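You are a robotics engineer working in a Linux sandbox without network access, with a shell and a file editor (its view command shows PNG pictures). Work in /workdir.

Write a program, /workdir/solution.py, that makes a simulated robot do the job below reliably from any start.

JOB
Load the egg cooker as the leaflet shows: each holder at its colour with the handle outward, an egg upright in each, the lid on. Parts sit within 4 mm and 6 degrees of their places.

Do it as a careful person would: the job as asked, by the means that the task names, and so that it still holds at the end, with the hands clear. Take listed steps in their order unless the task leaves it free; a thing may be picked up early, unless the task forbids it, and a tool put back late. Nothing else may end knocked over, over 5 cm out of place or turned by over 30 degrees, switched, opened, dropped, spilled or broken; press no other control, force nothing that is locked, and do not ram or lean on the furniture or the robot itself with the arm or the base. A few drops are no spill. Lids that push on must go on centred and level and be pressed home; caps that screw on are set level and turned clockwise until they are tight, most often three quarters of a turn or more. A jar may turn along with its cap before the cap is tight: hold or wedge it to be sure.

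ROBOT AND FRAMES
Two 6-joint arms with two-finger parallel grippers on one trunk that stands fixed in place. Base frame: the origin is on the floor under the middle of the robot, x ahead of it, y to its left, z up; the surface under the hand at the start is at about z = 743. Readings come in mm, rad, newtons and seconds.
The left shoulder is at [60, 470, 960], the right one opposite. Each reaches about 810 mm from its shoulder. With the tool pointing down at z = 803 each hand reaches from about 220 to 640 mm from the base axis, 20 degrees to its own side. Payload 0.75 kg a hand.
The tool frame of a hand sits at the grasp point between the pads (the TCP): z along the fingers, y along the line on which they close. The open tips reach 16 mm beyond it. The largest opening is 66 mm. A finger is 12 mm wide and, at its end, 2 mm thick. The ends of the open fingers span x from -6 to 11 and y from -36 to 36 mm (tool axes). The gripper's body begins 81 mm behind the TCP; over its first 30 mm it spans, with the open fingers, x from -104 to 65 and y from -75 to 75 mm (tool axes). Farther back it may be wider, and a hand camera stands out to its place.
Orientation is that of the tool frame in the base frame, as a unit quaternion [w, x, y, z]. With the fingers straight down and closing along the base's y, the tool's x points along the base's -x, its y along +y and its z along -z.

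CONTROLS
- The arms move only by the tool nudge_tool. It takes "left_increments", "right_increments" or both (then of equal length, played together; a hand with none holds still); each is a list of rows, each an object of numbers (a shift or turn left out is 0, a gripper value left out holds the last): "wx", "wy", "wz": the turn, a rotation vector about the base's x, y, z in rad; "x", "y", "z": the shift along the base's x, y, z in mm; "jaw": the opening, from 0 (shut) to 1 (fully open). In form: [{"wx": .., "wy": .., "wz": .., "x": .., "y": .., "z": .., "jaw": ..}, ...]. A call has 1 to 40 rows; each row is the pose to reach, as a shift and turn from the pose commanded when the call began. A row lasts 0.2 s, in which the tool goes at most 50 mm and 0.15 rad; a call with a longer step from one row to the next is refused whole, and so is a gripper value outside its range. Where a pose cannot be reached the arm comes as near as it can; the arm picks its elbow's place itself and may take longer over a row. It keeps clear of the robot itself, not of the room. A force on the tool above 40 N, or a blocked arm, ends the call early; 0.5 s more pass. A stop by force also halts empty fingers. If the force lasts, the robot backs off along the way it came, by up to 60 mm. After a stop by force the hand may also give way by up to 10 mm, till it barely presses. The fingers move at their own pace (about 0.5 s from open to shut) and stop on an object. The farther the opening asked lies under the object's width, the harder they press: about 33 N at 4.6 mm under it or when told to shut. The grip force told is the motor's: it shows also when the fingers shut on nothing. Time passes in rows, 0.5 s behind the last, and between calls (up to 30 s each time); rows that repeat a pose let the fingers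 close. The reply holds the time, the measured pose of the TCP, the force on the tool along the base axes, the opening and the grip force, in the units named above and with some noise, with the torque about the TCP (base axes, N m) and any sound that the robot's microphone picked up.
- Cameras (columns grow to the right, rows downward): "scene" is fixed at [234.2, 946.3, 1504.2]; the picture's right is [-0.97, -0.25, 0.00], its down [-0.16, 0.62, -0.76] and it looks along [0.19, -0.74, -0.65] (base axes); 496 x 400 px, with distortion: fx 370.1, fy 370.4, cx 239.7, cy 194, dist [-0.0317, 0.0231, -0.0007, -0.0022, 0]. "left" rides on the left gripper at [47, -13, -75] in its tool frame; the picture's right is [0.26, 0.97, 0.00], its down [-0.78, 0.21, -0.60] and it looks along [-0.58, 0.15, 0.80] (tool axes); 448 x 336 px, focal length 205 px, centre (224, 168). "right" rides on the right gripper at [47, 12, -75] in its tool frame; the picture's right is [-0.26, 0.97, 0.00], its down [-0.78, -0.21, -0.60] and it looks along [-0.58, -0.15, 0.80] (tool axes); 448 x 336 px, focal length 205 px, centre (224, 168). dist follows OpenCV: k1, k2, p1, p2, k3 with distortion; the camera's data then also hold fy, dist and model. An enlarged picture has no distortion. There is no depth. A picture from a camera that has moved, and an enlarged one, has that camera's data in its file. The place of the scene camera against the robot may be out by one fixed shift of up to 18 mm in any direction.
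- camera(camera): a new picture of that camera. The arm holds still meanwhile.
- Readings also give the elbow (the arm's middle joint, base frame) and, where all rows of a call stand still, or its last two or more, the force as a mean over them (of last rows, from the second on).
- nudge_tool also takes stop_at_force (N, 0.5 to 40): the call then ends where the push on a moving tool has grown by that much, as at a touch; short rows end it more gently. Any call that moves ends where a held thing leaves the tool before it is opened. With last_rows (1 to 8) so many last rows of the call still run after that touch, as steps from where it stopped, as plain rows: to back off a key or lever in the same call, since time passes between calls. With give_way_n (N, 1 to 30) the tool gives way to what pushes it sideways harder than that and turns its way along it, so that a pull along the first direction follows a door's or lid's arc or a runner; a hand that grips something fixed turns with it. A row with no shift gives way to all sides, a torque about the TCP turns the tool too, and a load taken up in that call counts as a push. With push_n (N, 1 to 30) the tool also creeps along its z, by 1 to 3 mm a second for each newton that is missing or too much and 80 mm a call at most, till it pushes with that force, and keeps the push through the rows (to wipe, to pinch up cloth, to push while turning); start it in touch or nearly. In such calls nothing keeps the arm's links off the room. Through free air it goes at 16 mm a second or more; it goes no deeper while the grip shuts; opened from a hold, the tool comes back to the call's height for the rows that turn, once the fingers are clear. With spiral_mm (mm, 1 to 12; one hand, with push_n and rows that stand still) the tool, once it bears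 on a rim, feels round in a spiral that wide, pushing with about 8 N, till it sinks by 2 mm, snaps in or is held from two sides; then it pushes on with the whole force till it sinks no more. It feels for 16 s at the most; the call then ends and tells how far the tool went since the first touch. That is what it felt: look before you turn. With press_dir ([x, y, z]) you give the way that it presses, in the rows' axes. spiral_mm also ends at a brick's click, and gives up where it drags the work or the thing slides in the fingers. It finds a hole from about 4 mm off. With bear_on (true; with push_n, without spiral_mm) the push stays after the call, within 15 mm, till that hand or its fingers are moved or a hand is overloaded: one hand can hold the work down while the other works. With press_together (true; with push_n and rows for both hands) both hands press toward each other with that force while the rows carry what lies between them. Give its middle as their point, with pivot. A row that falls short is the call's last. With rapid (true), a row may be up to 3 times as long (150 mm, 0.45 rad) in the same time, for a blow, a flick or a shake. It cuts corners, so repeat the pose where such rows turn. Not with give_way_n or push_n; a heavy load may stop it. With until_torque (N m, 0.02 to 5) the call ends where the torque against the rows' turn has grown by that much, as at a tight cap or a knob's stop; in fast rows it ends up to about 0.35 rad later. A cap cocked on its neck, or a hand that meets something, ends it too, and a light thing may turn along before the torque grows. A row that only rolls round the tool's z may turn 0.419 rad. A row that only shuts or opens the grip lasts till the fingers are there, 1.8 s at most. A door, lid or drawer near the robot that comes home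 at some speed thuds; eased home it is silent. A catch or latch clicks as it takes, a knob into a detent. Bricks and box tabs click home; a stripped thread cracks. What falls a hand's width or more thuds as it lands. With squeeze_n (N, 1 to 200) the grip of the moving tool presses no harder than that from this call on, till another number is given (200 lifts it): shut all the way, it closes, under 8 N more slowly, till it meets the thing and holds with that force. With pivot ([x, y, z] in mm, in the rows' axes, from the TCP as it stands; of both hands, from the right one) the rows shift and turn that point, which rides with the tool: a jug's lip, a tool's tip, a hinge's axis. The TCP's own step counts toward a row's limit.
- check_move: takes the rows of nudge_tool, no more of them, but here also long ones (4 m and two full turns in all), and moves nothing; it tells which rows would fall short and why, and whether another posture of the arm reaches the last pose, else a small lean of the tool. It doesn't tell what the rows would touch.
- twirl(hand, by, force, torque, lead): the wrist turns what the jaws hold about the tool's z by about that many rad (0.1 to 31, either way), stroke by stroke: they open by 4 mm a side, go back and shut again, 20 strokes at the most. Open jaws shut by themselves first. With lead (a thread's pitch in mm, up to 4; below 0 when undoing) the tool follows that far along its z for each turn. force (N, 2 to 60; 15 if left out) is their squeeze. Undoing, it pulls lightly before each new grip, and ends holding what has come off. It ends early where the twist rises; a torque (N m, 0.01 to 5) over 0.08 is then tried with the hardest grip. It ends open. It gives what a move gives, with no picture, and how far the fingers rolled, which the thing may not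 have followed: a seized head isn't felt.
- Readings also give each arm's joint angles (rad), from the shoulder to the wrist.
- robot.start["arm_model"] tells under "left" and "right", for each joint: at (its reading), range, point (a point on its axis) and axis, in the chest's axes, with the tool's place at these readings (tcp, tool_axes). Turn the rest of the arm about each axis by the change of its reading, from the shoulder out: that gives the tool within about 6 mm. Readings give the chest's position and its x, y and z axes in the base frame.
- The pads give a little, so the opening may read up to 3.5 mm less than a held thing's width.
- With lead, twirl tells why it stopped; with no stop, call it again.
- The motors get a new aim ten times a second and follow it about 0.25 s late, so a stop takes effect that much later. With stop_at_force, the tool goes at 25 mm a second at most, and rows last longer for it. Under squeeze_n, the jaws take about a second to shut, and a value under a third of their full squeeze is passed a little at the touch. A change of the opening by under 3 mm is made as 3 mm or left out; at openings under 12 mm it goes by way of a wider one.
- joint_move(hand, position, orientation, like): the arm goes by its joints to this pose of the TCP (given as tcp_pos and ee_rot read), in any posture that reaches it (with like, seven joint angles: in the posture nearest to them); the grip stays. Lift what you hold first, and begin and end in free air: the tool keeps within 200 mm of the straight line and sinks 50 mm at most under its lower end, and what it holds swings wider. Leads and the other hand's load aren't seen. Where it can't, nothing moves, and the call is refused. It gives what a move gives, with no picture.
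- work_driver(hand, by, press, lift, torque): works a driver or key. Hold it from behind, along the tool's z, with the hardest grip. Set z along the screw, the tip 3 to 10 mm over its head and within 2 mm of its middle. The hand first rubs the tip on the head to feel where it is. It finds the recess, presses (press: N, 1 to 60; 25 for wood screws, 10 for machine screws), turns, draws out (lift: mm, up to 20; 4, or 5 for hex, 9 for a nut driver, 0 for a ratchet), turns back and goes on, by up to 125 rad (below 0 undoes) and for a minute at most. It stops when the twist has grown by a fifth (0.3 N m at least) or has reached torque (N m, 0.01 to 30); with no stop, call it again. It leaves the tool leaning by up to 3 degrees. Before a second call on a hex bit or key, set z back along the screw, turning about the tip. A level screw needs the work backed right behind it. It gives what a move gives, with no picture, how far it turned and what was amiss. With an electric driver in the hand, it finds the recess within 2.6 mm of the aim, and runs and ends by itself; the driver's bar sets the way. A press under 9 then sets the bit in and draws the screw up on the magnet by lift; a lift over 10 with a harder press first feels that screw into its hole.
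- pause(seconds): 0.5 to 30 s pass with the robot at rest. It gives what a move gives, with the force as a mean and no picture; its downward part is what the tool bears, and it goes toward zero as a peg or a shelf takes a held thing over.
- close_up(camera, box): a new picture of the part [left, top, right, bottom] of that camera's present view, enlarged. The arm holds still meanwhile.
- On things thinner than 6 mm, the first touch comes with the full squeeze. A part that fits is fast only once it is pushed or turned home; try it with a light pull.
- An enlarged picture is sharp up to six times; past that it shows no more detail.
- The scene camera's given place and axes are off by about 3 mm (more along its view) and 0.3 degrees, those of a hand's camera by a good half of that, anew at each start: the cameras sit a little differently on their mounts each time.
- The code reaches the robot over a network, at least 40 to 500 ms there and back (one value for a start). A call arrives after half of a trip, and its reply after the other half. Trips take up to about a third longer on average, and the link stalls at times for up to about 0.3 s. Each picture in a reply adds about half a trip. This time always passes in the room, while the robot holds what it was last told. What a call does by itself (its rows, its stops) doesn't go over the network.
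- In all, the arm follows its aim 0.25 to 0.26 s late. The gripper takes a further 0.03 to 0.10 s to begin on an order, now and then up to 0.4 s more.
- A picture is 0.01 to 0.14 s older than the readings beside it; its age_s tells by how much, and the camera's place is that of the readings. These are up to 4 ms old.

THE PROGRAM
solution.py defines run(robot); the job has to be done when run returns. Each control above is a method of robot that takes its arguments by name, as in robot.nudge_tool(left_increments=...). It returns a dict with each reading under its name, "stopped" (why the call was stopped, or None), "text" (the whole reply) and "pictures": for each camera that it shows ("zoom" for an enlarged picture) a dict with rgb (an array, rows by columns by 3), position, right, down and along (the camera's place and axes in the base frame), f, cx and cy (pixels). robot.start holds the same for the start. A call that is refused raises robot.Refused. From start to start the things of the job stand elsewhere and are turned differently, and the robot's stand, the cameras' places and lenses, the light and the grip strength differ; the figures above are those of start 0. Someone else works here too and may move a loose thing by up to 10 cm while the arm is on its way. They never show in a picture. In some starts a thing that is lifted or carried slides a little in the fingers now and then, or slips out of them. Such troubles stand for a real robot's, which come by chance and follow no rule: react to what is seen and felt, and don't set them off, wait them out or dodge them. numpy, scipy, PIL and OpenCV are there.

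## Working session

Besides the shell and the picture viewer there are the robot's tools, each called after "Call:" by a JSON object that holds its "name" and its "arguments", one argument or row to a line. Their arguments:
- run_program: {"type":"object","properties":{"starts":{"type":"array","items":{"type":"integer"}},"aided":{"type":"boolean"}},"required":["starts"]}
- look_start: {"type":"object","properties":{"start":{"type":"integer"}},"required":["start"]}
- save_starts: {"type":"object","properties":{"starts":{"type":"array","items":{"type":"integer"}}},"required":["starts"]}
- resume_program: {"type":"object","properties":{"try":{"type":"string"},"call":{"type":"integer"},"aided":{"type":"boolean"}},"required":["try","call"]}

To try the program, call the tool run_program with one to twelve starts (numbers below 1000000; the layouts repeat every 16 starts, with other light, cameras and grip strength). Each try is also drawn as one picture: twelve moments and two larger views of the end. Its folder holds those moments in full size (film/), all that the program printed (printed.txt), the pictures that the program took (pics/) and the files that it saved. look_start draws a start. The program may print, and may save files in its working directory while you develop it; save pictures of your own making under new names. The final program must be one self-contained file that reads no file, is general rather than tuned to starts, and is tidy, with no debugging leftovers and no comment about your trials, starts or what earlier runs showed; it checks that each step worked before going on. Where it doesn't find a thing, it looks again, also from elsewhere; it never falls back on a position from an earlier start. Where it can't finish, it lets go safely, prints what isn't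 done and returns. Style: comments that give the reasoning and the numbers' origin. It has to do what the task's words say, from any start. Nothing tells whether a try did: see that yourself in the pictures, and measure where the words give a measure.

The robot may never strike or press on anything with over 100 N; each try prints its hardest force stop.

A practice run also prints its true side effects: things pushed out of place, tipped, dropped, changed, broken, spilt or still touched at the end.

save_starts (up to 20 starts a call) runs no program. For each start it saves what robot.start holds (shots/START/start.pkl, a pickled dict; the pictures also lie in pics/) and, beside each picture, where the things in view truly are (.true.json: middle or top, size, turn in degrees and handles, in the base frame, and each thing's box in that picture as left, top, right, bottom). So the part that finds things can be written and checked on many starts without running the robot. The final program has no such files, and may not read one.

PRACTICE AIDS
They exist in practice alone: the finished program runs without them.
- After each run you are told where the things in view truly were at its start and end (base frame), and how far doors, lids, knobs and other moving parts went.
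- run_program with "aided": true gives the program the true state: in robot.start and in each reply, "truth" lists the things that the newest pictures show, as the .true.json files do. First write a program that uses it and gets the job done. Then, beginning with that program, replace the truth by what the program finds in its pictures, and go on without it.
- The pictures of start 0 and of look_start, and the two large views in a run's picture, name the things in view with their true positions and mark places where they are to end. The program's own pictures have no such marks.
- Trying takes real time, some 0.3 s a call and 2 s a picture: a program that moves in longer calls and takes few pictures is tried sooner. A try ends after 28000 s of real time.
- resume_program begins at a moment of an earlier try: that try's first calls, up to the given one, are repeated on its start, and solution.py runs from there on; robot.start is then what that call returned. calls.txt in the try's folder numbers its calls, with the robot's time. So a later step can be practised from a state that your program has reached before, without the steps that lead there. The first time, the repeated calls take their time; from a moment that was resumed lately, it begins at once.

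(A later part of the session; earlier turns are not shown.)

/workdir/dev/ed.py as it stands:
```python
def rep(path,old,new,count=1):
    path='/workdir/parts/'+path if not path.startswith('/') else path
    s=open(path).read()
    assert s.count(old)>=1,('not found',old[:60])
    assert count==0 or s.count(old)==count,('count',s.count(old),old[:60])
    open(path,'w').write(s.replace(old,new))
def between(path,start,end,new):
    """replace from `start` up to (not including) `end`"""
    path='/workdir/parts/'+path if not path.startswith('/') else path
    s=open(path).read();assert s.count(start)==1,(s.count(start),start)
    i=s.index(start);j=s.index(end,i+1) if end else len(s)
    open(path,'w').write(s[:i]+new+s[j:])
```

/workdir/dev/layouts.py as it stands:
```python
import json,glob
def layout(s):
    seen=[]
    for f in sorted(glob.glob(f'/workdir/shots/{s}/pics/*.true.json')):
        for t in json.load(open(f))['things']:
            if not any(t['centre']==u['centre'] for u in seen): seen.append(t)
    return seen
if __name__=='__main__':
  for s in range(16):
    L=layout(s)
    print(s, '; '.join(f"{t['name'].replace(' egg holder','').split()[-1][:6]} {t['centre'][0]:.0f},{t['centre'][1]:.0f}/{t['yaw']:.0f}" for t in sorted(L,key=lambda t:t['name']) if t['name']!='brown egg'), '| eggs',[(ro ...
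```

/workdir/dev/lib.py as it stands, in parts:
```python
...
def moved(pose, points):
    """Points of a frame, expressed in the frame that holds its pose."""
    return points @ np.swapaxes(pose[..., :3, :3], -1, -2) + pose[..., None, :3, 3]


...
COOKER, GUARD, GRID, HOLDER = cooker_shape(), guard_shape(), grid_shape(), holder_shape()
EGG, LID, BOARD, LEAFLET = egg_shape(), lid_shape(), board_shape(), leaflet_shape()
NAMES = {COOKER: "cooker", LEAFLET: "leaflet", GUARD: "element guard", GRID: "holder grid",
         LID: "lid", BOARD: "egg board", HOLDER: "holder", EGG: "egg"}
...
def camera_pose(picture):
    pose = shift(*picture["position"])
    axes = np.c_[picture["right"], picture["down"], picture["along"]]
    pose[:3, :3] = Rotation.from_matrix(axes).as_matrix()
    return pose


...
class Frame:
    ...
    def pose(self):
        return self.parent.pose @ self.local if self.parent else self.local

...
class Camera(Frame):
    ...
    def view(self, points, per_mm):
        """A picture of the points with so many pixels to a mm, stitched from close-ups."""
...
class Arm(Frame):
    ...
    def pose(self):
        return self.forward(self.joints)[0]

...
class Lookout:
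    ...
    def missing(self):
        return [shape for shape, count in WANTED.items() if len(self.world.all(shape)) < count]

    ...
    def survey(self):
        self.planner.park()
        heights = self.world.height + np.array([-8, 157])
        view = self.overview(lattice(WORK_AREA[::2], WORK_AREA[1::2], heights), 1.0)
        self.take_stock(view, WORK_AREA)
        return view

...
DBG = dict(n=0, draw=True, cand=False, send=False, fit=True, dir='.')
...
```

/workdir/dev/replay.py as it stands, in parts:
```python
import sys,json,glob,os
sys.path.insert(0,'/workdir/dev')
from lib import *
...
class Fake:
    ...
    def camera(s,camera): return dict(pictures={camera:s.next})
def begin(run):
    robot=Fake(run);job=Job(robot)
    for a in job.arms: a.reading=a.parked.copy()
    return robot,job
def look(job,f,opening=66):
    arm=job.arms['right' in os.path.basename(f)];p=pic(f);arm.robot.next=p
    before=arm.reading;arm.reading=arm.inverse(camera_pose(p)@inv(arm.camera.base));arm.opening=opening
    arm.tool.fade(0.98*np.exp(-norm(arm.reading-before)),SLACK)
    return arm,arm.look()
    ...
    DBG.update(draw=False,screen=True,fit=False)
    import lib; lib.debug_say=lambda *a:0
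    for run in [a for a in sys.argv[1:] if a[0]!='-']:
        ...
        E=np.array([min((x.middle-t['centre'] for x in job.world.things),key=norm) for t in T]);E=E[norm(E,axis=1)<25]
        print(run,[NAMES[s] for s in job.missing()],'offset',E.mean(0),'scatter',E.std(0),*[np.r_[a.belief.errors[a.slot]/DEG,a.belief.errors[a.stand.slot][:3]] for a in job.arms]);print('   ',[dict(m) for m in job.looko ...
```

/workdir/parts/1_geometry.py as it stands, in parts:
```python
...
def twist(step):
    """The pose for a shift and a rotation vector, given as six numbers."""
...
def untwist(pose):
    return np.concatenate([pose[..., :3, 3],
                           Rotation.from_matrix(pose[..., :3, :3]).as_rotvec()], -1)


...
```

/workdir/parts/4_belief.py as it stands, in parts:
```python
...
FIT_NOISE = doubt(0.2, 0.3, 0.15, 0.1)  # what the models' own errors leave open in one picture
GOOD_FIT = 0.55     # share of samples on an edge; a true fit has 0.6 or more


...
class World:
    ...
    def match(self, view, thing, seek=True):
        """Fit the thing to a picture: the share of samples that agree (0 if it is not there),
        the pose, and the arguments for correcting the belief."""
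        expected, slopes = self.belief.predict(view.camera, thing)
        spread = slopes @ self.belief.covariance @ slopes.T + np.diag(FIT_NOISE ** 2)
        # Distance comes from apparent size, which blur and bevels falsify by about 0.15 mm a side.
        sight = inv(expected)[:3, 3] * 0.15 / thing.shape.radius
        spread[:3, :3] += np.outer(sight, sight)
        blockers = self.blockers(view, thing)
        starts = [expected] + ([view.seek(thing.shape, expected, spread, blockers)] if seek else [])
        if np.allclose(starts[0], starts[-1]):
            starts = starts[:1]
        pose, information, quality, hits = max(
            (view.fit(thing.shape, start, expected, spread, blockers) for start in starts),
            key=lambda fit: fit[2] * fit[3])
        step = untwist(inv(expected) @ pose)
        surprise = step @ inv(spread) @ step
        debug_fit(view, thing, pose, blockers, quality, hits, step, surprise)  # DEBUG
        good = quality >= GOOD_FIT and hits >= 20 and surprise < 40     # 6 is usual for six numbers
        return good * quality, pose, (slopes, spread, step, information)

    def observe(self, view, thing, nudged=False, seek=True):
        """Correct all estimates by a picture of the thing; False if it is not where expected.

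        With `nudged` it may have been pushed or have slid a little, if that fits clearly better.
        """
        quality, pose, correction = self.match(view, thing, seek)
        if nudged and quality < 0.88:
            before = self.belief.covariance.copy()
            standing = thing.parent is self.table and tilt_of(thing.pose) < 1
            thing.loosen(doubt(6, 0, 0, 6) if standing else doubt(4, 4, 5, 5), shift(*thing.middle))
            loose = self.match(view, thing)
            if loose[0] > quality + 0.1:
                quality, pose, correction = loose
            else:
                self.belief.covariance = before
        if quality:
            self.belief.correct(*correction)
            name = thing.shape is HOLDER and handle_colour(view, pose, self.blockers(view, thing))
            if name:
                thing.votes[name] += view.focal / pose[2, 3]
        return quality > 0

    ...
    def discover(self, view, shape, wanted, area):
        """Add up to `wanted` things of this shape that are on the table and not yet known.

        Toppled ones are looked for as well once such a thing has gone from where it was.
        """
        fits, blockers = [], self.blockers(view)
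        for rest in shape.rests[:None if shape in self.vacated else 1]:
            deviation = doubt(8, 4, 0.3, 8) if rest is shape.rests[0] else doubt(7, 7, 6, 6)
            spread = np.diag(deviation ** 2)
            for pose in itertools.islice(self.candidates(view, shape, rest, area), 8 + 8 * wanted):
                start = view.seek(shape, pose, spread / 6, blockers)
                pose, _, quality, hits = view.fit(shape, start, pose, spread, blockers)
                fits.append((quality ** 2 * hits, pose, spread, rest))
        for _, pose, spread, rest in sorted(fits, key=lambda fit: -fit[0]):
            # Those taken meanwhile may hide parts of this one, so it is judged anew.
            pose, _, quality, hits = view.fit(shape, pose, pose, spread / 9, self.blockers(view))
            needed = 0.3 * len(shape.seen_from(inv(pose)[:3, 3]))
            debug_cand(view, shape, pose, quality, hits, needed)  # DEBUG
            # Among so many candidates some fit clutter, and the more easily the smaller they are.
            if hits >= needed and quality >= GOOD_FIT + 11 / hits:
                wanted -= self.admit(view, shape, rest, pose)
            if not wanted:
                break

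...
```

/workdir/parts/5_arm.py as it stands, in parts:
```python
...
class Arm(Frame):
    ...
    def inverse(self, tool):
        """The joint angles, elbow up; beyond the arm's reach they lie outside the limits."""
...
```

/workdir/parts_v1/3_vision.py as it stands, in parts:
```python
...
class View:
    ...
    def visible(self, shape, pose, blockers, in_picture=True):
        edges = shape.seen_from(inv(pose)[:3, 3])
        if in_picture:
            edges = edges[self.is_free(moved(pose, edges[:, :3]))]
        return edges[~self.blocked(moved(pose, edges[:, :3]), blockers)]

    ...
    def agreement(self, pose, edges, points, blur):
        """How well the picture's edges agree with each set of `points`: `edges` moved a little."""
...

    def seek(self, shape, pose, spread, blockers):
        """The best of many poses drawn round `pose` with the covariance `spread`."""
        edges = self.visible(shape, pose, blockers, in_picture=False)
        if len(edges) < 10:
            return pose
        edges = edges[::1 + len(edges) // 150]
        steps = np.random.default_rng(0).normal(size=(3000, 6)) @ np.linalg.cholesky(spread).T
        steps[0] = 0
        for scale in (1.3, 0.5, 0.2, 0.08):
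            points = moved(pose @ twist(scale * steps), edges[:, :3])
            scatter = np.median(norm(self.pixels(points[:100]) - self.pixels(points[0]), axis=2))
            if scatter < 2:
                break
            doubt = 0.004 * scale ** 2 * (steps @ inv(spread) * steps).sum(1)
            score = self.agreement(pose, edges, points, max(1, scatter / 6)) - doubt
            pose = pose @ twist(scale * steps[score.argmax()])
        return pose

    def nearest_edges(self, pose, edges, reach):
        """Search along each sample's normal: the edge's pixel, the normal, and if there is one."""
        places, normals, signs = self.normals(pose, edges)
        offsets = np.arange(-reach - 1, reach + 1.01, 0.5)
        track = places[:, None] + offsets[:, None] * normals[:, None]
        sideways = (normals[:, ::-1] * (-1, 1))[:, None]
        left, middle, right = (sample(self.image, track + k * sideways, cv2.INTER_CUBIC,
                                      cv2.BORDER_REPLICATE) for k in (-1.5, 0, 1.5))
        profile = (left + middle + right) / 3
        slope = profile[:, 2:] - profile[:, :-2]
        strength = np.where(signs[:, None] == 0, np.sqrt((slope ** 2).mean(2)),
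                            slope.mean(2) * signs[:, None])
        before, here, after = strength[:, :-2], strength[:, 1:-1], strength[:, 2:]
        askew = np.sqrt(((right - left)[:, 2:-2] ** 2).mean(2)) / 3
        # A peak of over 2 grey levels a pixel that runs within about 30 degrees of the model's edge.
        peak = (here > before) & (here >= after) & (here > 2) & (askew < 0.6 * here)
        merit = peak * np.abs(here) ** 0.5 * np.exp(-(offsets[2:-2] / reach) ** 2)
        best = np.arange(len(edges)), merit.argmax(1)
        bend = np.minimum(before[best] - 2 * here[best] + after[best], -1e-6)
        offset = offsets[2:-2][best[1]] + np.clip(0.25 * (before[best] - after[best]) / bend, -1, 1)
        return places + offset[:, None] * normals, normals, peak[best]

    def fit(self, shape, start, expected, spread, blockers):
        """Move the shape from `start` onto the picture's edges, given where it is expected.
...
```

```bash
cd /workdir && python3 - <<'E'
import sys; sys.path.insert(0,'/workdir/dev')
from ed import *
rep('/workdir/dev/replay.py','job.missing()','job.lookout.missing()')
rep('/workdir/dev/replay.py','before=arm.reading;arm.reading=arm.inverse(camera_pose(p)@inv(arm.camera.base));arm.opening=opening','before=arm.reading;E=arm.belief.errors;arm.belief.errors=0*E;arm.reading=arm.inverse(camera_pose(p)@inv(arm.camera.base));arm.opening=opening;arm.belief.errors=E')
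rep('/workdir/dev/replay.py',"lib.debug_say=lambda *a:0","lib.debug_say=lambda *a:a[0]=='absent' and print('    ',*a)")
E
export OMP_NUM_THREADS=1; (python3 dev/replay.py -q runs/022_start{0,2,3,4} > /tmp/a.txt 2>&1 &  python3 dev/replay.py -q runs/022_start{5,6,7,8} > /tmp/b.txt 2>&1; wait); cat /tmp/a.txt /tmp/b.txt | sed "s/'//g"
```

```text
     absent element guard 0.86 562
     absent element guard 1.0 615
runs/022_start0 [egg, holder] offset [ 1.5 -2.   0.3] scatter [1.2 1.  0.4] [-0.5  0.   0.4  1.6 -1.2  0.3 -1.5 -2.4  0.8] [ 0.4  0.5 -0.4 -0.6 -0.   0.2  0.8 -1.6 -0.5]
    [{black: 10}, {white: 10}, {blue: 9}, {green: 10}, {yellow: 10}, {red: 9}] [{black: 2.6}, {yellow: 5.5}, {blue: 2.6}, {green: 3.7}, {red: 3.7}]
     absent lid 0.81 910
     absent lid 0.85 872
runs/022_start2 [] offset [ 1.6 -4.6  1.1] scatter [0.4 0.5 0.4] [ 1.  -0.5 -0.1 -4.2 -0.5  1.   1.   1.6  0.1] [ 0.3  0.2  0.1 -1.6  1.9 -1.6  5.4 -1.1  0. ]
    [{black: 10}, {white: 10}, {blue: 7, white: 1}, {green: 10}, {yellow: 10}, {red: 9}] [{red: 4.1}, {white: 3.1}, {black: 3.6}, {yellow: 3.7}, {blue: 1.8}, {green: 3.5}]
     absent white holder 1.0 323
     absent cooker 0.88 518
     absent red holder 1.0 583
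     absent red holder 0.82 666
runs/022_start3 [] offset [10.1  0.4  1.3] scatter [3.1 1.5 0.3] [-0.1  0.8  0.2  2.2 -0.7 -1.7  2.4 -4.  -1.1] [-0.1 -0.  -0.2 -1.2 -1.   1.3 -3.4  2.9  1.5]
    [{black: 7}, {white: 9}, {blue: 6, white: 1}, {green: 8}, {yellow: 7}, {red: 8}] [{yellow: 4.1}, {blue: 3.5}, {red: 1.8}, {white: 3.6}, {black: 3.7}, {green: 3.7}]
     absent element guard 0.87 681
     absent red holder 0.91 694
runs/022_start4 [] offset [-2.1 -1.   0.1] scatter [0.5 0.5 0.5] [-0.3  0.5  0.3  1.5  0.4 -1.6 -0.9 -3.4  0.5] [ 1.1  0.3  0.3 -3.4  0.7 -0.3  0.6  1.7 -0.3]
    [{black: 8}, {white: 10}, {blue: 10}, {green: 8}, {yellow: 10}, {red: 10}] [{green: 4.3}, {white: 3.0}, {yellow: 2.2}, {blue: 1.8}, {red: 2.9}, {black: 2.2}]
runs/022_start5 [] offset [6.9 2.9 0.5] scatter [1.  0.5 0.4] [-0.4 -0.1 -0.5  2.  -3.  -2.2 -5.3  0.8 -0.2] [-0.4  0.2 -0.1  0.7  0.2 -3.8  4.8  3.6  0.4]
    [{black: 10}, {white: 10}, {blue: 8}, {green: 9}, {yellow: 10}, {red: 9}] [{blue: 1.7}, {green: 3.4}, {black: 5.2}, {yellow: 3.3}, {red: 2.2}, {white: 2.2, black: 0.5}]
runs/022_start6 [] offset [-0.5 -0.6  1. ] scatter [1.6 0.6 0.2] [ 0.4 -0.1 -0.1 -0.7  0.9  1.5 -0.2 -0.3  0. ] [-0.2  0.   0.4  0.9 -2.2  2.9 -6.2 -2.6  0.7]
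    [{black: 8}, {white: 10}, {blue: 10}, {green: 10}, {yellow: 10}, {red: 9}] [{white: 3.2}, {yellow: 5.0}, {green: 2.9}, {red: 3.0}, {blue: 1.9}, {black: 3.5}]
     absent element guard 0.95 660
runs/022_start7 [egg, holder] offset [ 5.6 -3.1 -0.2] scatter [1.5 0.9 0.2] [ 1.1 -0.1  0.1 -4.1 -3.6 -2.6 -4.9  3.7  0.6] [-0.5  0.2 -0.3  0.6  0.3  1.5  2.7 -1.7 -0.6]
    [{black: 10}, {white: 10}, {blue: 9}, {green: 10}, {yellow: 10}, {red: 9}] [{yellow: 3.5}, {blue: 2.1}, {red: 1.6}, {black: 2.2}, {white: 3.0}]
runs/022_start8 [] offset [0.2 2.9 1.4] scatter [0.7 0.5 0.4] [-0.1 -0.3 -0.1  0.8 -0.2  2.4 -2.2  1.6  0.6] [-0.5 -0.1 -0.7  2.   1.5 -0.2  3.2  0.3  0. ]
    [{black: 8}, {white: 10}, {blue: 8}, {green: 8}, {yellow: 10}, {red: 10}] [{white: 2.4}, {yellow: 3.6}, {blue: 1.9}, {green: 4.0}, {red: 2.7}, {black: 2.5}]
```

```bash
cd /workdir && export OMP_NUM_THREADS=1; python3 dev/replay.py -a runs/022_start3 | cut -c1-125 > /tmp/a.txt & cd dev; cat > off12.py <<'E'
from replay import *
import lib
from layouts import layout
DBG.update(draw=False,screen=True,fit=False); lib.debug_say=lambda *a:0
for run in sys.argv[1:]:
    T=layout(int(run.split('start')[1]));rows={}
    def cand(view,shape,pose,q,hits,needed):
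        c=moved(view.camera.pose@pose,shape.corners).mean(0)
        if hits<needed or shape not in (EGG,HOLDER,LID,GRID,GUARD): return
        d=[(norm(c-t['centre']),i) for i,t in enumerate(T) if t['name'].split()[-1]==NAMES[shape].split()[-1]]
        k=(NAMES[shape].split()[-1],min(d)[1] if min(d)[0]<20 else tuple((c[:2]/20).round()*20))
        rows[k]=max(rows.get(k,(0,0)),(round(q,2),hits))
    lib.debug_cand=cand
    robot,job=begin(run);job.lookout.survey()
    print(run[-6:],'TRUE',[(k[0][0],*v) for k,v in rows.items() if type(k[1])==int and v[0]<.86],'OTHER',[(k[0][0],*map(int,k[1]),*v) for k,v in rows.items() if type(k[1])!=int and v[0]>.55])
E
python3 off12.py ../runs/022_start{0,2,3,4,5,6,7,8} | sed "s/'//g"; wait; awk '{split($NF,a,"="); if (a[2]>9 || /cooker/) print}' /tmp/a.txt
```

```text
start0 TRUE [(g, 0.79, 350), (e, 0.8, 32), (h, 0.82, 110), (h, 0.77, 98)] OTHER [(e, 540, -480, 0.86, 30)]
start2 TRUE [(h, 0.83, 128), (h, 0.84, 115), (h, 0.84, 103)] OTHER []
start3 TRUE [(g, 0.75, 198), (h, 0.82, 115), (h, 0.83, 111)] OTHER []
start4 TRUE [(h, 0.84, 114), (h, 0.79, 112)] OTHER []
start5 TRUE [] OTHER []
start6 TRUE [(h, 0.84, 107), (h, 0.8, 111), (h, 0.76, 104)] OTHER [(g, 440, 400, 0.98, 312), (l, 400, 620, 0.92, 182)]
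start7 TRUE [(g, 0.78, 347), (e, 0.83, 30), (h, 0.81, 114)] OTHER []
start8 TRUE [(h, 0.83, 116), (h, 0.74, 99)] OTHER []
   fit#19 right cooker: q=0.67 hits=178 step=[-11.   -4.7 -12.3] [-2.8  2.9  4. ] s=21
   fit#21 right lid: q=0.41 hits=28 step=[ 3.8 -4.4 -8.7] [-1.   0.5 -0.6] s=14
   fit#23 right cooker: q=0.91 hits=343 step=[-9.1 18.2 34.7] [ 4.2  2.1 -2.2] s=88
     absent cooker 0.88 518
   fit#24 right element guard: q=0.78 hits=256 step=[ 27.  -16.1  26.2] [-0.7 -3.2 -2.3] s=23
   fit#25 right holder grid: q=0.69 hits=251 step=[ 2.2 -0.5  8.3] [-0.8 -0.9  0.1] s=28
   fit#28 right white holder: q=0.92 hits=111 step=[-0.2  2.8 10.3] [0.7 0.2 0.2] s=32
   fit#31 right cooker: q=0.89 hits=362 step=[-3.2 -4.6 -1.5] [ 0.8  0.1 -0.4] s=34
   fit#32 right holder grid: q=0.67 hits=77 step=[-1.2 -3.1 -0.1] [-0.2  0.  -0.4] s=12
   fit#39 right yellow holder: q=0.67 hits=86 step=[ 2.3 -1.2 -0.3] [ 0.   0.  -0.3] s=13
   fit#42 right white holder: q=0.70 hits=96 step=[0.8 1.2 3. ] [ 0.2  0.1 -0.1] s=10
   fit#43 right green holder: q=0.72 hits=100 step=[-1.6  0.5  2.1] [ 0.   0.2 -0.1] s=10
   fit#44 right cooker: q=0.98 hits=323 step=[ 1.1 -0.5  1.5] [ 0.1 -0.5 -1. ] s=25
   fit#45 right element guard: q=0.96 hits=285 step=[ 5.  -1.7 -3.6] [-0.6 -0.1 -0.6] s=38
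   fit#46 right red holder: q=0.89 hits=92 step=[-2.   0.6  5.8] [ 0.   0.4 -0.1] s=21
   fit#50 right cooker: q=0.92 hits=369 step=[ 1.3 -1.9 -0.7] [-0.  -0.3 -0.2] s=5
   fit#57 left cooker: q=0.93 hits=227 step=[  0.3 -18.5   3.7] [-1.1 -1.3 -2.2] s=3
   fit#61 left cooker: q=0.92 hits=301 step=[3.4 4.6 3.2] [ 0.3 -0.8 -0. ] s=3
   fit#72 left cooker: q=0.88 hits=349 step=[ 0.1  1.1 -0. ] [ 0.1 -0.1  0. ] s=1
   fit#77 left cooker: q=0.90 hits=354 step=[ 1.6 -1.3 -4.6] [-0.7  0.3 -0.7] s=10
   fit#78 left element guard: q=0.98 hits=133 step=[0.1 1.6 3.3] [ 0.3 -0.3  0.2] s=12
   fit#86 left cooker: q=0.98 hits=293 step=[0.5 0.2 0.6] [ 0.  -0.1 -0.1] s=1
```

```bash
cd /workdir && python3 - <<'E'
import sys; sys.path.insert(0,'/workdir/dev')
from ed import *
between('3_vision.py','    def seek(self','    def nearest_edges','''    def seek(self, shape, pose, spread, blockers):
        """Promising poses among many drawn round `pose` with the covariance `spread`.

        The wider that leaves the search, the more are given; none if the pose is certain.
        """
        edges = self.visible(shape, pose, blockers, in_picture=False)
        edges = edges[::1 + len(edges) // 150]
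        if len(edges) < 10:
            return
        steps = np.random.default_rng(0).normal(size=(3000, 6)) @ np.linalg.cholesky(spread).T
        steps[0] = 0
        pixels = self.pixels(moved(pose @ twist(steps[:100]), edges[:, :3]))
        scatter = np.median(norm(pixels - pixels[0], axis=2))
        unlikely = 0.004 * (steps @ inv(spread) * steps).sum(1)

        def ranked(middle, scale):
            poses = middle @ twist(scale * steps)
            blur = max(1, scale * scatter / 6)
            scores = self.agreement(middle, edges, moved(poses, edges[:, :3]), blur)
            return poses[np.argsort(scale ** 2 * unlikely - scores)]

        if scatter > 1.5:
            for best in ranked(pose, 1.3)[:int(np.clip(scatter / 4, 1, 8))]:
                for scale in (0.5, 0.2, 0.08):
                    if scale * scatter > 2:
                        best = ranked(best, scale)[0]
                yield best

''')
between('4_belief.py','        starts = [expected] + (','        step = untwist(inv(expected) @ pose)','''        fits = [view.fit(thing.shape, expected, expected, spread, blockers)]
        for start in view.seek(thing.shape, expected, spread, blockers) if seek else ():
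            fits.append(view.fit(thing.shape, start, expected, spread, blockers))
            if fits[-1][2] > CLEAN_FIT:
                break
        pose, information, quality, hits = max(fits, key=lambda fit: fit[2] * fit[3])
''')
rep('4_belief.py','quality < 0.88','quality < CLEAN_FIT')
rep('4_belief.py','''GOOD_FIT = 0.55     # share of samples on an edge; a true fit has 0.6 or more
''','''# Shares of samples that lie on an edge.  A true fit has 0.6 even in a poor picture, but a wide
# search finds as much in clutter.  Beyond a clean fit there is no need to search on.
GOOD_FIT, SURE_FIT, CLEAN_FIT = 0.55, 0.7, 0.88
''')
rep('4_belief.py','''        good = quality >= GOOD_FIT and hits >= 20 and surprise < 40     # 6 is usual for six numbers
''','''        needed = SURE_FIT if len(fits) > 4 and thing.shape is COOKER else GOOD_FIT
        good = quality >= needed and hits >= 20 and surprise < 40   # 6 is usual for six numbers
''')
rep('4_belief.py','start = view.seek(shape, pose, spread / 6, blockers)','start = next(view.seek(shape, pose, spread / 6, blockers), pose)')
rep('4_belief.py','''            # Among so many candidates some fit clutter, and the more easily the smaller they are.
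            if hits >= needed and quality >= GOOD_FIT + 11 / hits:''','''            if hits >= needed and quality >= (SURE_FIT if hits < 150 else GOOD_FIT):''')
E
python3 build.py lib; export OMP_NUM_THREADS=1; time (python3 dev/replay.py -q runs/022_start{0,2,3,4} > /tmp/a.txt 2>&1 &  python3 dev/replay.py -q runs/022_start{5,6,7,8} > /tmp/b.txt 2>&1; wait); cat /tmp/a.txt /tmp/b.txt | sed "s/'//g" | grep -v "black:"
```

```text
     absent element guard 0.86 562
     absent element guard 1.0 615
runs/022_start0 [holder] offset [ 1.6 -2.3  0.4] scatter [1.2 1.1 0.5] [-0.5  0.   0.4  1.6 -1.3  0.3 -1.4 -2.5  0.8] [ 0.4  0.5 -0.4 -0.6 -0.   0.2  0.8 -1.6 -0.6]
     absent lid 0.81 910
     absent lid 0.85 872
runs/022_start2 [] offset [ 1.6 -4.6  1.1] scatter [0.4 0.5 0.4] [ 1.  -0.5 -0.1 -4.2 -0.5  1.   1.   1.6  0.1] [ 0.3  0.2  0.1 -1.6  1.9 -1.6  5.4 -1.1  0. ]
     absent red holder 0.82 665
runs/022_start3 [] offset [5.2 0.3 2.2] scatter [1.2 0.9 0.3] [-0.5  0.7  0.2  2.2 -0.6 -1.7  1.8 -1.9  0.3] [ 0.6  0.1 -0.4 -1.2 -0.7  2.1  2.2  0.2  0. ]
     absent element guard 0.87 681
     absent red holder 0.91 694
runs/022_start4 [] offset [-2.1 -1.   0.1] scatter [0.5 0.5 0.5] [-0.3  0.5  0.3  1.5  0.4 -1.6 -0.9 -3.4  0.5] [ 1.1  0.3  0.3 -3.4  0.7 -0.3  0.6  1.7 -0.3]
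runs/022_start5 [] offset [6.9 2.9 0.5] scatter [1.  0.5 0.4] [-0.4 -0.1 -0.5  2.  -3.  -2.2 -5.3  0.8 -0.2] [-0.4  0.2 -0.1  0.7  0.2 -3.8  4.8  3.6  0.4]
runs/022_start6 [] offset [-0.5 -0.6  1. ] scatter [1.6 0.6 0.2] [ 0.4 -0.1 -0.1 -0.7  0.9  1.5 -0.2 -0.3  0. ] [-0.2  0.   0.4  0.9 -2.2  2.9 -6.2 -2.6  0.7]
     absent element guard 0.95 660
runs/022_start7 [holder] offset [ 5.6 -3.1 -0.2] scatter [1.4 1.  0.2] [ 1.1 -0.1  0.1 -4.1 -3.6 -2.6 -4.9  3.7  0.6] [-0.5  0.2 -0.3  0.6  0.3  1.6  2.7 -1.7 -0.6]
runs/022_start8 [] offset [0.2 2.9 1.4] scatter [0.7 0.5 0.4] [-0.1 -0.3 -0.1  0.8 -0.2  2.4 -2.2  1.6  0.6] [-0.5 -0.1 -0.7  2.   1.5 -0.2  3.2  0.3  0. ]
real	2m9.527s
user	4m13.469s
sys	0m1.794s
```

```bash
cd /workdir && ls && ls parts dev runs | head -150 && wc -l parts/*.py && cat build.py
```

```text
build.py
dev
mont.py
parts
parts_v1
pics
runs
shots
solution.py
start0
v
dev:
base0.py
base1.py
cal.pkl
ed.py
f1.py
f2.py
hand.py
layouts.py
lib.py
m1.py
m2.py
m3.py
m4.py
m5.py
m6.py
m7.py
mkresume.py
off1.py
off10.py
off11.py
off12.py
off2.py
off3.py
off4.py
off5.py
off6.py
off7.py
off8.py
off9.py
reach.py
replay.py
t_mosaic.py
t_opt.py
u.py
vis0.py

parts:
1_geometry.py
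2_shapes.py
3_vision.py
4_belief.py
5_arm.py
6_plan.py
7_look.py
8_transfer.py
9_job.py
debug.py

runs:
002_start1
003_start3
005_start3
006_start0
006_start1
006_start2
006_start3
006_start4
006_start5
006_start6
006_start7
007_start19
007_start3
008_start3
008_start8
009_start0
010_start0
010_start1
010_start10
010_start11
010_start12
010_start2
010_start3
010_start4
010_start5
010_start6
010_start7
010_start8
010_start9
011_start1
012_start1
013_start1
014_start1
015_start1
016_start1
017_start1
018_start1
019_start1
020_start1
021_start1
022_start0
022_start2
022_start3
022_start4
022_start5
022_start6
022_start7
022_start8
023_start4
025_start8
   87 parts/1_geometry.py
  266 parts/2_shapes.py
  198 parts/3_vision.py
  298 parts/4_belief.py
  261 parts/5_arm.py
  257 parts/6_plan.py
  115 parts/7_look.py
  168 parts/8_transfer.py
  161 parts/9_job.py
  105 parts/debug.py
 1916 total
"""python3 build.py [final | extra.py ...]  -> solution.py ; also writes dev/lib.py"""
import sys,glob,re
parts=sorted(glob.glob('/workdir/parts/[0-9]*.py'))
src=''.join(open(p).read() for p in parts)
dbg=open('/workdir/parts/debug.py').read()
open('/workdir/dev/lib.py','w').write(src+'\n'+dbg)
if sys.argv[1:]==['final']:
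    out=''.join(l for l in src.splitlines(True) if not l.rstrip().endswith('# DEBUG')).rstrip()+'\n'
elif sys.argv[1:]==['lib']: sys.exit()
else:
    out=src+'\n'+dbg+''.join(open(p).read() for p in sys.argv[1:])
compile(out,'solution.py','exec')
open('/workdir/solution.py','w').write(out)
print(len(out.splitlines()),'lines')
```

```bash
cd /workdir && cat parts/1_geometry.py parts/2_shapes.py
```

```text
"""Load the egg cooker in the leaflet's order: guard, grid, six holders, six eggs, lid.

Every part is an edge model that is fitted to enlarged pictures.  All fits feed one Kalman
filter, which also learns the errors of the arms and cameras.  Most places lie beyond the reach
of a hand that points straight down, so grasps and paths are searched for against solid models.
Units: mm, rad, N.  A pose is a 4 x 4 matrix; most functions also take stacks of them.
"""
import itertools
from collections import Counter

import cv2
import numpy as np
from numpy.linalg import inv, norm
from scipy.spatial.transform import Rotation

DEG = np.pi / 180
SIDES = (-1, 1)


class Trouble(Exception):
    """A step did not go as planned; the message tells what was seen or felt."""


# ------------------------------------------------------------------------------------ geometry

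def twist(step):
    """The pose for a shift and a rotation vector, given as six numbers."""
    step = np.asarray(step, float)
    rows = step.reshape(-1, 6)
    poses = np.tile(np.eye(4), (len(rows), 1, 1))
    poses[:, :3, :3] = Rotation.from_rotvec(rows[:, 3:]).as_matrix()
    poses[:, :3, 3] = rows[:, :3]
    return poses.reshape(step.shape[:-1] + (4, 4))


def untwist(pose):
    return np.concatenate([pose[..., :3, 3],
                           Rotation.from_matrix(pose[..., :3, :3]).as_rotvec()], -1)


def shift(x=0.0, y=0.0, z=0.0):
    offset = np.stack(np.broadcast_arrays(x, y, z), -1)
    poses = np.tile(np.eye(4), offset.shape[:-1] + (1, 1))
    poses[..., :3, 3] = offset
    return poses


def about(axis, angle):
    """The pose turned by `angle` about the axis "x", "y" or "z"."""
    i, j = {"x": (1, 2), "y": (2, 0), "z": (0, 1)}[axis]
    poses = np.tile(np.eye(4), np.shape(angle) + (1, 1))
    poses[..., i, i] = poses[..., j, j] = np.cos(angle)
    poses[..., j, i] = np.sin(angle)
    poses[..., i, j] = -np.sin(angle)
    return poses


def flat(x, y, z, yaw):
    return shift(x, y, z) @ about("z", yaw)


def moved(pose, points):
    """Points of a frame, expressed in the frame that holds its pose."""
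    return points @ np.swapaxes(pose[..., :3, :3], -1, -2) + pose[..., None, :3, 3]


def unit(vectors):
    return vectors / (norm(vectors, axis=-1, keepdims=True) + 1e-12)


def yaw_of(pose):
    return np.arctan2(pose[..., 1, 0], pose[..., 0, 0])


def tilt_of(pose):
    return np.arccos(np.clip(pose[..., 2, 2], -1, 1))


def wrapped(angle, period=2 * np.pi):
    return (angle + period / 2) % period - period / 2


def lattice(*axes):
    """All combinations of the axes' values, one to a row."""
    return np.stack(np.meshgrid(*axes, indexing="ij"), -1).reshape(-1, len(axes))


# -------------------------------------------------------------------------------------- shapes
# An edge sample is nine numbers: its place, its direction and the way to its brighter side
# (zero where that depends on the light).  All sizes were measured in enlarged pictures.

def line(start, end, count, bright=(0, 0, 0)):
    start, end = np.array(start, float), np.array(end, float)
    places = start + np.outer((np.arange(count) + 0.5) / count, end - start)
    return np.c_[places, np.tile(np.r_[unit(end - start), bright], (count, 1))]


def rectangle(x, y, z, half_x, half_y, spacing, inside=0):
    """A level rectangle; `inside` is 1 if it is brighter than what surrounds it, -1 if darker."""
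    count_x, count_y = (max(1, round(2 * half / spacing)) for half in (half_x, half_y))
    edges = []
    for side in SIDES:
        at_x, at_y = x + side * half_x, y + side * half_y
        edges += [line((x - half_x, at_y, z), (x + half_x, at_y, z), count_x,
                       (0, -side * inside, 0)),
                  line((at_x, y - half_y, z), (at_x, y + half_y, z), count_y,
                       (-side * inside, 0, 0))]
    return np.vstack(edges)


def circle(x, y, z, radius, count, inside=0):
    angle = (np.arange(count) + 0.5) * 2 * np.pi / count
    out = np.c_[np.cos(angle), np.sin(angle), np.zeros(count)]
    return np.c_[(x, y, z) + radius * out, np.cross((0, 0, 1), out), -inside * out]


def box(x, y, half_x, half_y, bottom, top):
    return x - half_x, y - half_y, bottom, x + half_x, y + half_y, top


def box_skin(corners, spacing):
    """Points that cover the surface of a box."""
    low, high = np.array(corners[:3], float), np.array(corners[3:], float)
    points = lattice(*(np.linspace(a, b, int(np.ceil((b - a) / spacing)) + 1)
                       for a, b in zip(low, high)))
    return points[(np.isclose(points, low) | np.isclose(points, high)).any(1)]


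def turned_body(radii, heights):
    """The farthest point in given directions of a convex body that is round about z."""
    def farthest(directions):
        level = norm(directions[:, :2], axis=1)
        best = (np.outer(level, radii) + np.outer(directions[:, 2], heights)).argmax(1)
        return np.c_[unit(directions[:, :2]) * np.take(radii, best)[:, None],
                     np.take(heights, best)]
    return farthest


def silhouette(farthest, count, eye):
    """Evenly spread edge samples on the outline of a convex body as seen from `eye`."""
    sight = unit(farthest(np.array([[1.0, 1, 1], [-1, -1, -1]])).mean(0) - eye)
    across = unit(np.cross(sight, np.eye(3)[np.abs(sight).argmin()]))
    angle = np.arange(48) * 2 * np.pi / 48
    fan = np.outer(np.cos(angle), across) + np.outer(np.sin(angle), np.cross(sight, across))
    normals = fan
    for _ in range(2):  # in perspective the grazing rays spread, and the normals lean with them
        rays = farthest(normals) - eye
        normals = unit(fan - np.outer((rays * fan).sum(1) / (rays @ sight), sight))
    corners = farthest(normals)
    chords = np.roll(corners, -1, 0) - corners
    lengths = norm(np.cross(chords, sight), axis=1) + 1e-9
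    run = np.r_[0, np.cumsum(lengths)]
    wanted = (np.arange(count) + 0.5) / count * run[-1]
    index = np.searchsorted(run, wanted) - 1
    places = corners[index] + chords[index] * ((wanted - run[index]) / lengths[index])[:, None]
    along = unit(np.cross((normals + np.roll(normals, -1, 0))[index], places - eye))
    return np.c_[places, along, np.zeros((count, 3))]


class Shape:
    """What a kind of thing looks like (edges, one curved body) and fills (boxes, balls)."""

    def __init__(self, edges=(), boxes=(), balls=(), curved=None, period=2 * np.pi, clear=False,
                 toppled=(), spacing=13):
        self.edges = np.vstack(list(edges) + [np.zeros((0, 9))])
        self.boxes = np.array(boxes, float).reshape(-1, 6)
        self.balls = np.array(balls, float).reshape(-1, 4)
        self.curved = curved    # its farthest-point function and its number of samples
        self.period = period    # the turn about z after which it looks the same; 0 if round
        self.clear = clear      # whether it hides none of its own edges
        directions = unit(box_skin((-1, -1, -1, 1, 1, 1), 0.7))
        self.skin = np.vstack([box_skin(corners, spacing) for corners in self.boxes]
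                              + [ball[:3] + ball[3] * directions for ball in self.balls])
        self.low, self.high = self.skin.min(0), self.skin.max(0)
        self.corners = lattice(*zip(self.low, self.high))
        self.radius = norm(self.skin[:, :2], axis=1).max()
        self.rests = [np.eye(4)]    # its poses on a table: upright, then those after a fall
        for turn in toppled:
            skin = moved(turn, self.skin)
            self.rests.append(shift(*-skin[:, :2].mean(0), -skin[:, 2].min()) @ turn)

    def seen_from(self, eye, stride=1):
        """The edge samples that the shape itself does not hide."""
        edges = self.edges[::stride]
        if not self.clear:
            edges = edges[~self.hides(edges[:, :3], eye, -0.15)]
        return np.vstack([edges, silhouette(*self.curved, eye)[::stride]]) if self.curved else edges

    def hides(self, points, eye, grown):
        """Whether the shape, grown by so much, lies between each point and the eye."""
        rays = (eye - points)[:, None] + 1e-9
        near = (self.boxes[:, :3] - grown - points[:, None]) / rays
        far = (self.boxes[:, 3:] + grown - points[:, None]) / rays
        enter, leave = np.minimum(near, far).max(2), np.maximum(near, far).min(2)
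        to_ball = self.balls[:, :3] - points[:, None]
        share = np.clip((to_ball * rays).sum(2) / (rays * rays).sum(2), 0, 1)
        miss = norm(to_ball - share[..., None] * rays, axis=2)
        return (((enter < leave) & (leave > 0) & (enter < 1)).any(1)
                | (miss < self.balls[:, 3] + grown).any(1))

    def distance(self, points):
        """How far each point is from the solid; below zero inside it."""
        nearest = np.full(len(points), np.inf, np.float32)
        columns = np.ascontiguousarray(points.T, np.float32)
        for corners in self.boxes.astype(np.float32):
            gap = np.maximum(corners[:3, None] - columns, columns - corners[3:, None])
            nearest = np.minimum(nearest, norm(np.maximum(gap, 0), axis=0)
                                 + np.minimum(gap.max(0), 0))
        for ball in self.balls.astype(np.float32):
            nearest = np.minimum(nearest, norm(columns - ball[:3, None], axis=0) - ball[3])
        return nearest


# Each shape has its origin in the middle of its underside.  The cooker's x runs along it and its
# y away from the side with the label.
RIM, FLOOR = 110.0, 30.0    # the cooker's rim and the floor of its 204 x 142 mm well
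GUARD_PLATE = 12.0          # top of the guard's plate, on which the grid and the holders stand
GRID_WALL = 22.0
RING = 21.0                 # top of a holder's ring plate
KNOB = np.array([0, 29, 101.0])   # middle of a holder's 18 x 12 x 26 mm handle
KNOB_TOP = KNOB + lattice((-9, -3, 3, 9), (-6, 0, 6), [13])
EGG_IN_RING, EGG_IN_BOARD = 5.5, 6.0    # height of an egg's underside there
EGG_WAIST = 24.5            # height of an egg's widest part
LID_RIB = 5.0               # the ribs under the lid sink so far into the well
COLUMNS, ROW = (70, 0, -70), 39     # the cells, in the leaflet's order of columns
MARK_ROW = 82.5             # the colour marks on the rim


def fin_edges(bottom, top):
    """The 44 x 4 mm fin by which the guard and the grid are carried."""
    return [rectangle(0, 0, top, 22, 2, 5)] + [line((x, y, bottom), (x, y, top), 3)
                                               for x in (-22, 22) for y in (-2, 2)]


def cooker_shape():
    edges = [rectangle(0, 0, RIM, 102, 71, 4, -1), rectangle(0, 0, RIM - 2, 119.8, 91.7, 12),
             rectangle(0, 0, 0, 120, 92, 16)]
    edges += [rectangle(x, side * MARK_ROW, RIM + 0.5, 16, 5.5, 4.5)
              for x in COLUMNS for side in SIDES]
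    edges += [line((-100, -92.5, z), (100, -92.5, z), 16) for z in (35.4, 85)]   # the label
    edges += [line((x, -92.5, 35.4), (x, -92.5, 85), 6) for x in (-100, 100)]
    walls = []
    for side in SIDES:   # the upper outer edges are rounded, hence the narrower top layer
        walls += [box(0, side * 81.5, 120, 10.5, 0, RIM - 2), box(side * 111, 0, 9, 71, 0, RIM - 2),
                  box(0, side * 80, 117, 9, RIM - 3, RIM),
                  box(side * 109.5, 0, 7.5, 71, RIM - 3, RIM)]
    return Shape(edges, walls + [box(0, 0, 102, 71, 0, FLOOR), box(0, 0, 144, 12, 0, 5)])


def guard_shape():
    holes = [circle(9.79 * i, 9.55 * j, GUARD_PLATE, 2.7, 4, -1)
             for i in range(-9, 10, 3) for j in (-6, -4, -2, 2, 4, 6)]
    feet = [box(90 * i, 57 * j, 5, 5, 0, GUARD_PLATE - 2) for i in SIDES for j in SIDES]
    return Shape([rectangle(0, 0, GUARD_PLATE, 100, 69, 4)] + holes + fin_edges(GUARD_PLATE, 34),
                 [box(0, 0, 100, 69, GUARD_PLATE - 2, GUARD_PLATE),
                  box(0, 0, 22, 2, GUARD_PLATE, 34)] + feet, period=np.pi)


def grid_shape():
    edges = fin_edges(27, 52) + [rectangle(0, 0, 27, 28, 12, 8)]
    walls = [box(0, 0, 22, 2, 27, 52), box(0, 0, 28, 12, 24, 27)]
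    for y in (-ROW, ROW):
        edges += [rectangle(0, y, GRID_WALL, 99.5, 29.5, 6), rectangle(0, y, 0, 99.5, 29.5, 8, -1)]
        walls += [box(0, y + side * 28.25, 99.5, 1.25, 0, GRID_WALL) for side in SIDES]
        for x in COLUMNS:
            edges += [rectangle(x, y, GRID_WALL, 27, 27, 9, -1), rectangle(x, y, 0, 27, 27, 9, 1)]
            walls += [box(x + side * 28.25, y, 1.25, 27, 0, GRID_WALL) for side in SIDES]
    return Shape(edges, walls, period=np.pi)


def holder_shape():
    edges = [rectangle(0, 0, RING, 25, 25, 4), rectangle(0, 0, 3, 25, 25, 7),
             circle(0, 0, RING, 19.5, 28)]
    edges += [line((side * 6, 24, 24), (side * 6, 24, 86), 14) for side in SIDES]
    solids = [box(0, 0, 25, 25, 0, 3), box(0, 0, 25, 25, RING - 2, RING),
              box(0, 24, 5.6, 1, 3, 88), box(0, KNOB[1], 9, 6, 88, 114)]
    falls = [about("y", 100 * DEG), about("y", -100 * DEG), about("x", 117 * DEG),
             about("x", -84 * DEG)]     # on a plate's edge and the handle
    return Shape(edges, solids, toppled=falls,
                 curved=(lambda way: KNOB + np.sign(way) * (6, 3, 10) + 3 * unit(way), 36))


def egg_shape():
    angle = np.linspace(0, np.pi, 120)
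    radii = 21.37 * np.abs(np.sin(angle)) ** 1.07 * (1 + 0.15 * np.cos(angle))
    balls = [(0, 0, 20, 19.8), (0, 0, 25, 21.5), (0, 0, 34, 19), (0, 0, 43, 13.7)]
    return Shape(balls=balls, curved=(turned_body(radii, 28.5 * (1 - np.cos(angle))), 64),
                 period=0, toppled=[about("y", 98 * DEG)])


def lid_shape():
    edges = [rectangle(0, 0, 7.5, 114, 58, 6)]
    edges += [rectangle(side * 97.5, 0, LID_RIB, 3, 50, 8, 1) for side in SIDES]
    solids = [box(0, 0, 114, 58, LID_RIB, 9), box(0, 0, 9, 9, 9, 32)]
    solids += [box(side * 97.5, 0, 2.5, 50, 0, LID_RIB) for side in SIDES]
    knob = turned_body((8.5, 10.2, 10.9, 10.9, 10.2, 8.5), (20, 20.7, 22.4, 29.6, 31.3, 32))
    return Shape(edges, solids, curved=(knob, 32), period=np.pi, clear=True)


def board_shape():
    holes = [circle(x, y, 20, 18, 8) for x in (-33, 33) for y in (-66, 0, 66)]
    return Shape([rectangle(0, 0, 20, 66, 100, 6), rectangle(0, 0, 0, 66, 100, 8)] + holes,
                 [box(0, 0, 66, 100, 0, 20)], period=np.pi)


def leaflet_shape():
    """A 420 x 302 mm card that leans back by 30 degrees, with the frames round its drawings."""
    def at(x, up):
        return x, up * np.sin(30 * DEG), up * np.cos(30 * DEG)
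    edges = [line(at(-201, up), at(201, up), 20) for up in (0, 96, 184, 272, 302)]
    edges += [line(at(x, 8), at(x, 272), 16) for x in (-210, 0, 210)]
    edges += [line(at(x, 96), at(x, 272), 10) for x in (-100.5, 100.5)]
    steps = [(-210, at(0, up + 20)[1], at(0, up)[2], 210, 170, at(0, up + 20)[2])
             for up in range(0, 300, 20)]
    return Shape(edges, steps, clear=True)


COOKER, GUARD, GRID, HOLDER = cooker_shape(), guard_shape(), grid_shape(), holder_shape()
EGG, LID, BOARD, LEAFLET = egg_shape(), lid_shape(), board_shape(), leaflet_shape()
NAMES = {COOKER: "cooker", LEAFLET: "leaflet", GUARD: "element guard", GRID: "holder grid",
         LID: "lid", BOARD: "egg board", HOLDER: "holder", EGG: "egg"}
# The plate that carries the robot's shoulders, in the base frame.  It overhangs the table.
PEDESTAL = Shape(boxes=[(120, -605, 775, 180, 605, 835)])

# A finger in cross-sections: tool z, its x from and to, and its inner and outer face counted from
# half the opening.  The inner faces lean, so flat things are held by the very tips.
FINGER = np.array([(16, -3, 9, 0, 2), (0, -8, 12, 1.2, 8), (-15, -14, 15, 2.3, 14),
                   (-30, -19, 18, 3.4, 21), (-38, -22, 21, 4, 23.5), (-47, -25, 27, 4.7, 25.5),
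                   (-57, -28, 28, 5.5, 26.5), (-66, -21, 21, 6, 26.5), (-73, -21, 21, 6.5, 26.5)])
TIP = np.array([3.0, 0, 16])    # midway between the finger tips, in the tool frame
# The rest of the hand: rail, its top plate, hand camera, the housing opposite, neck and wrist.
HAND = Shape(boxes=[box(0, 0, 19, 77, -100, -73), box(0, 0, 34, 45, -104, -95),
                    box(52, 0, 13, 26, -96, -74), box(-88, 0, 27, 27, -138, -93),
                    box(-14, 0, 28, 20, -135, -88), box(0, 0, 30, 30, -225, -135)], spacing=27)


def finger_sections(opening, heights):
    """Points round both fingers at the given tool heights: [finger, height, point, xyz]."""
    low, high, inner, outer = (np.interp(-heights, -FINGER[:, 0], column)
                               for column in FINGER.T[1:])
    ring = [np.c_[low + (high - low) * share, face + opening / 2, heights]
            for face in (inner, outer) for share in (0, 1 / 3, 2 / 3, 1)]
    return np.stack(ring, 1) * np.array([[1, -1, 1], [1, 1, 1]])[:, None, None]


def hand_skin(opening):
    """Points that cover the fingers and the hand, for one opening or for many."""
    heights = np.array([16, 10, 4, -2, -8, -14, -20, -27, -35, -45, -55, -66])
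    fingers = finger_sections(0, heights).reshape(-1, 3)
    sides = np.repeat([-0.5, 0.5, 0], [len(fingers) // 2] * 2 + [len(HAND.skin)])
    return np.vstack([fingers, HAND.skin]) + np.multiply.outer(opening, np.outer(sides, (0, 1, 0)))
```

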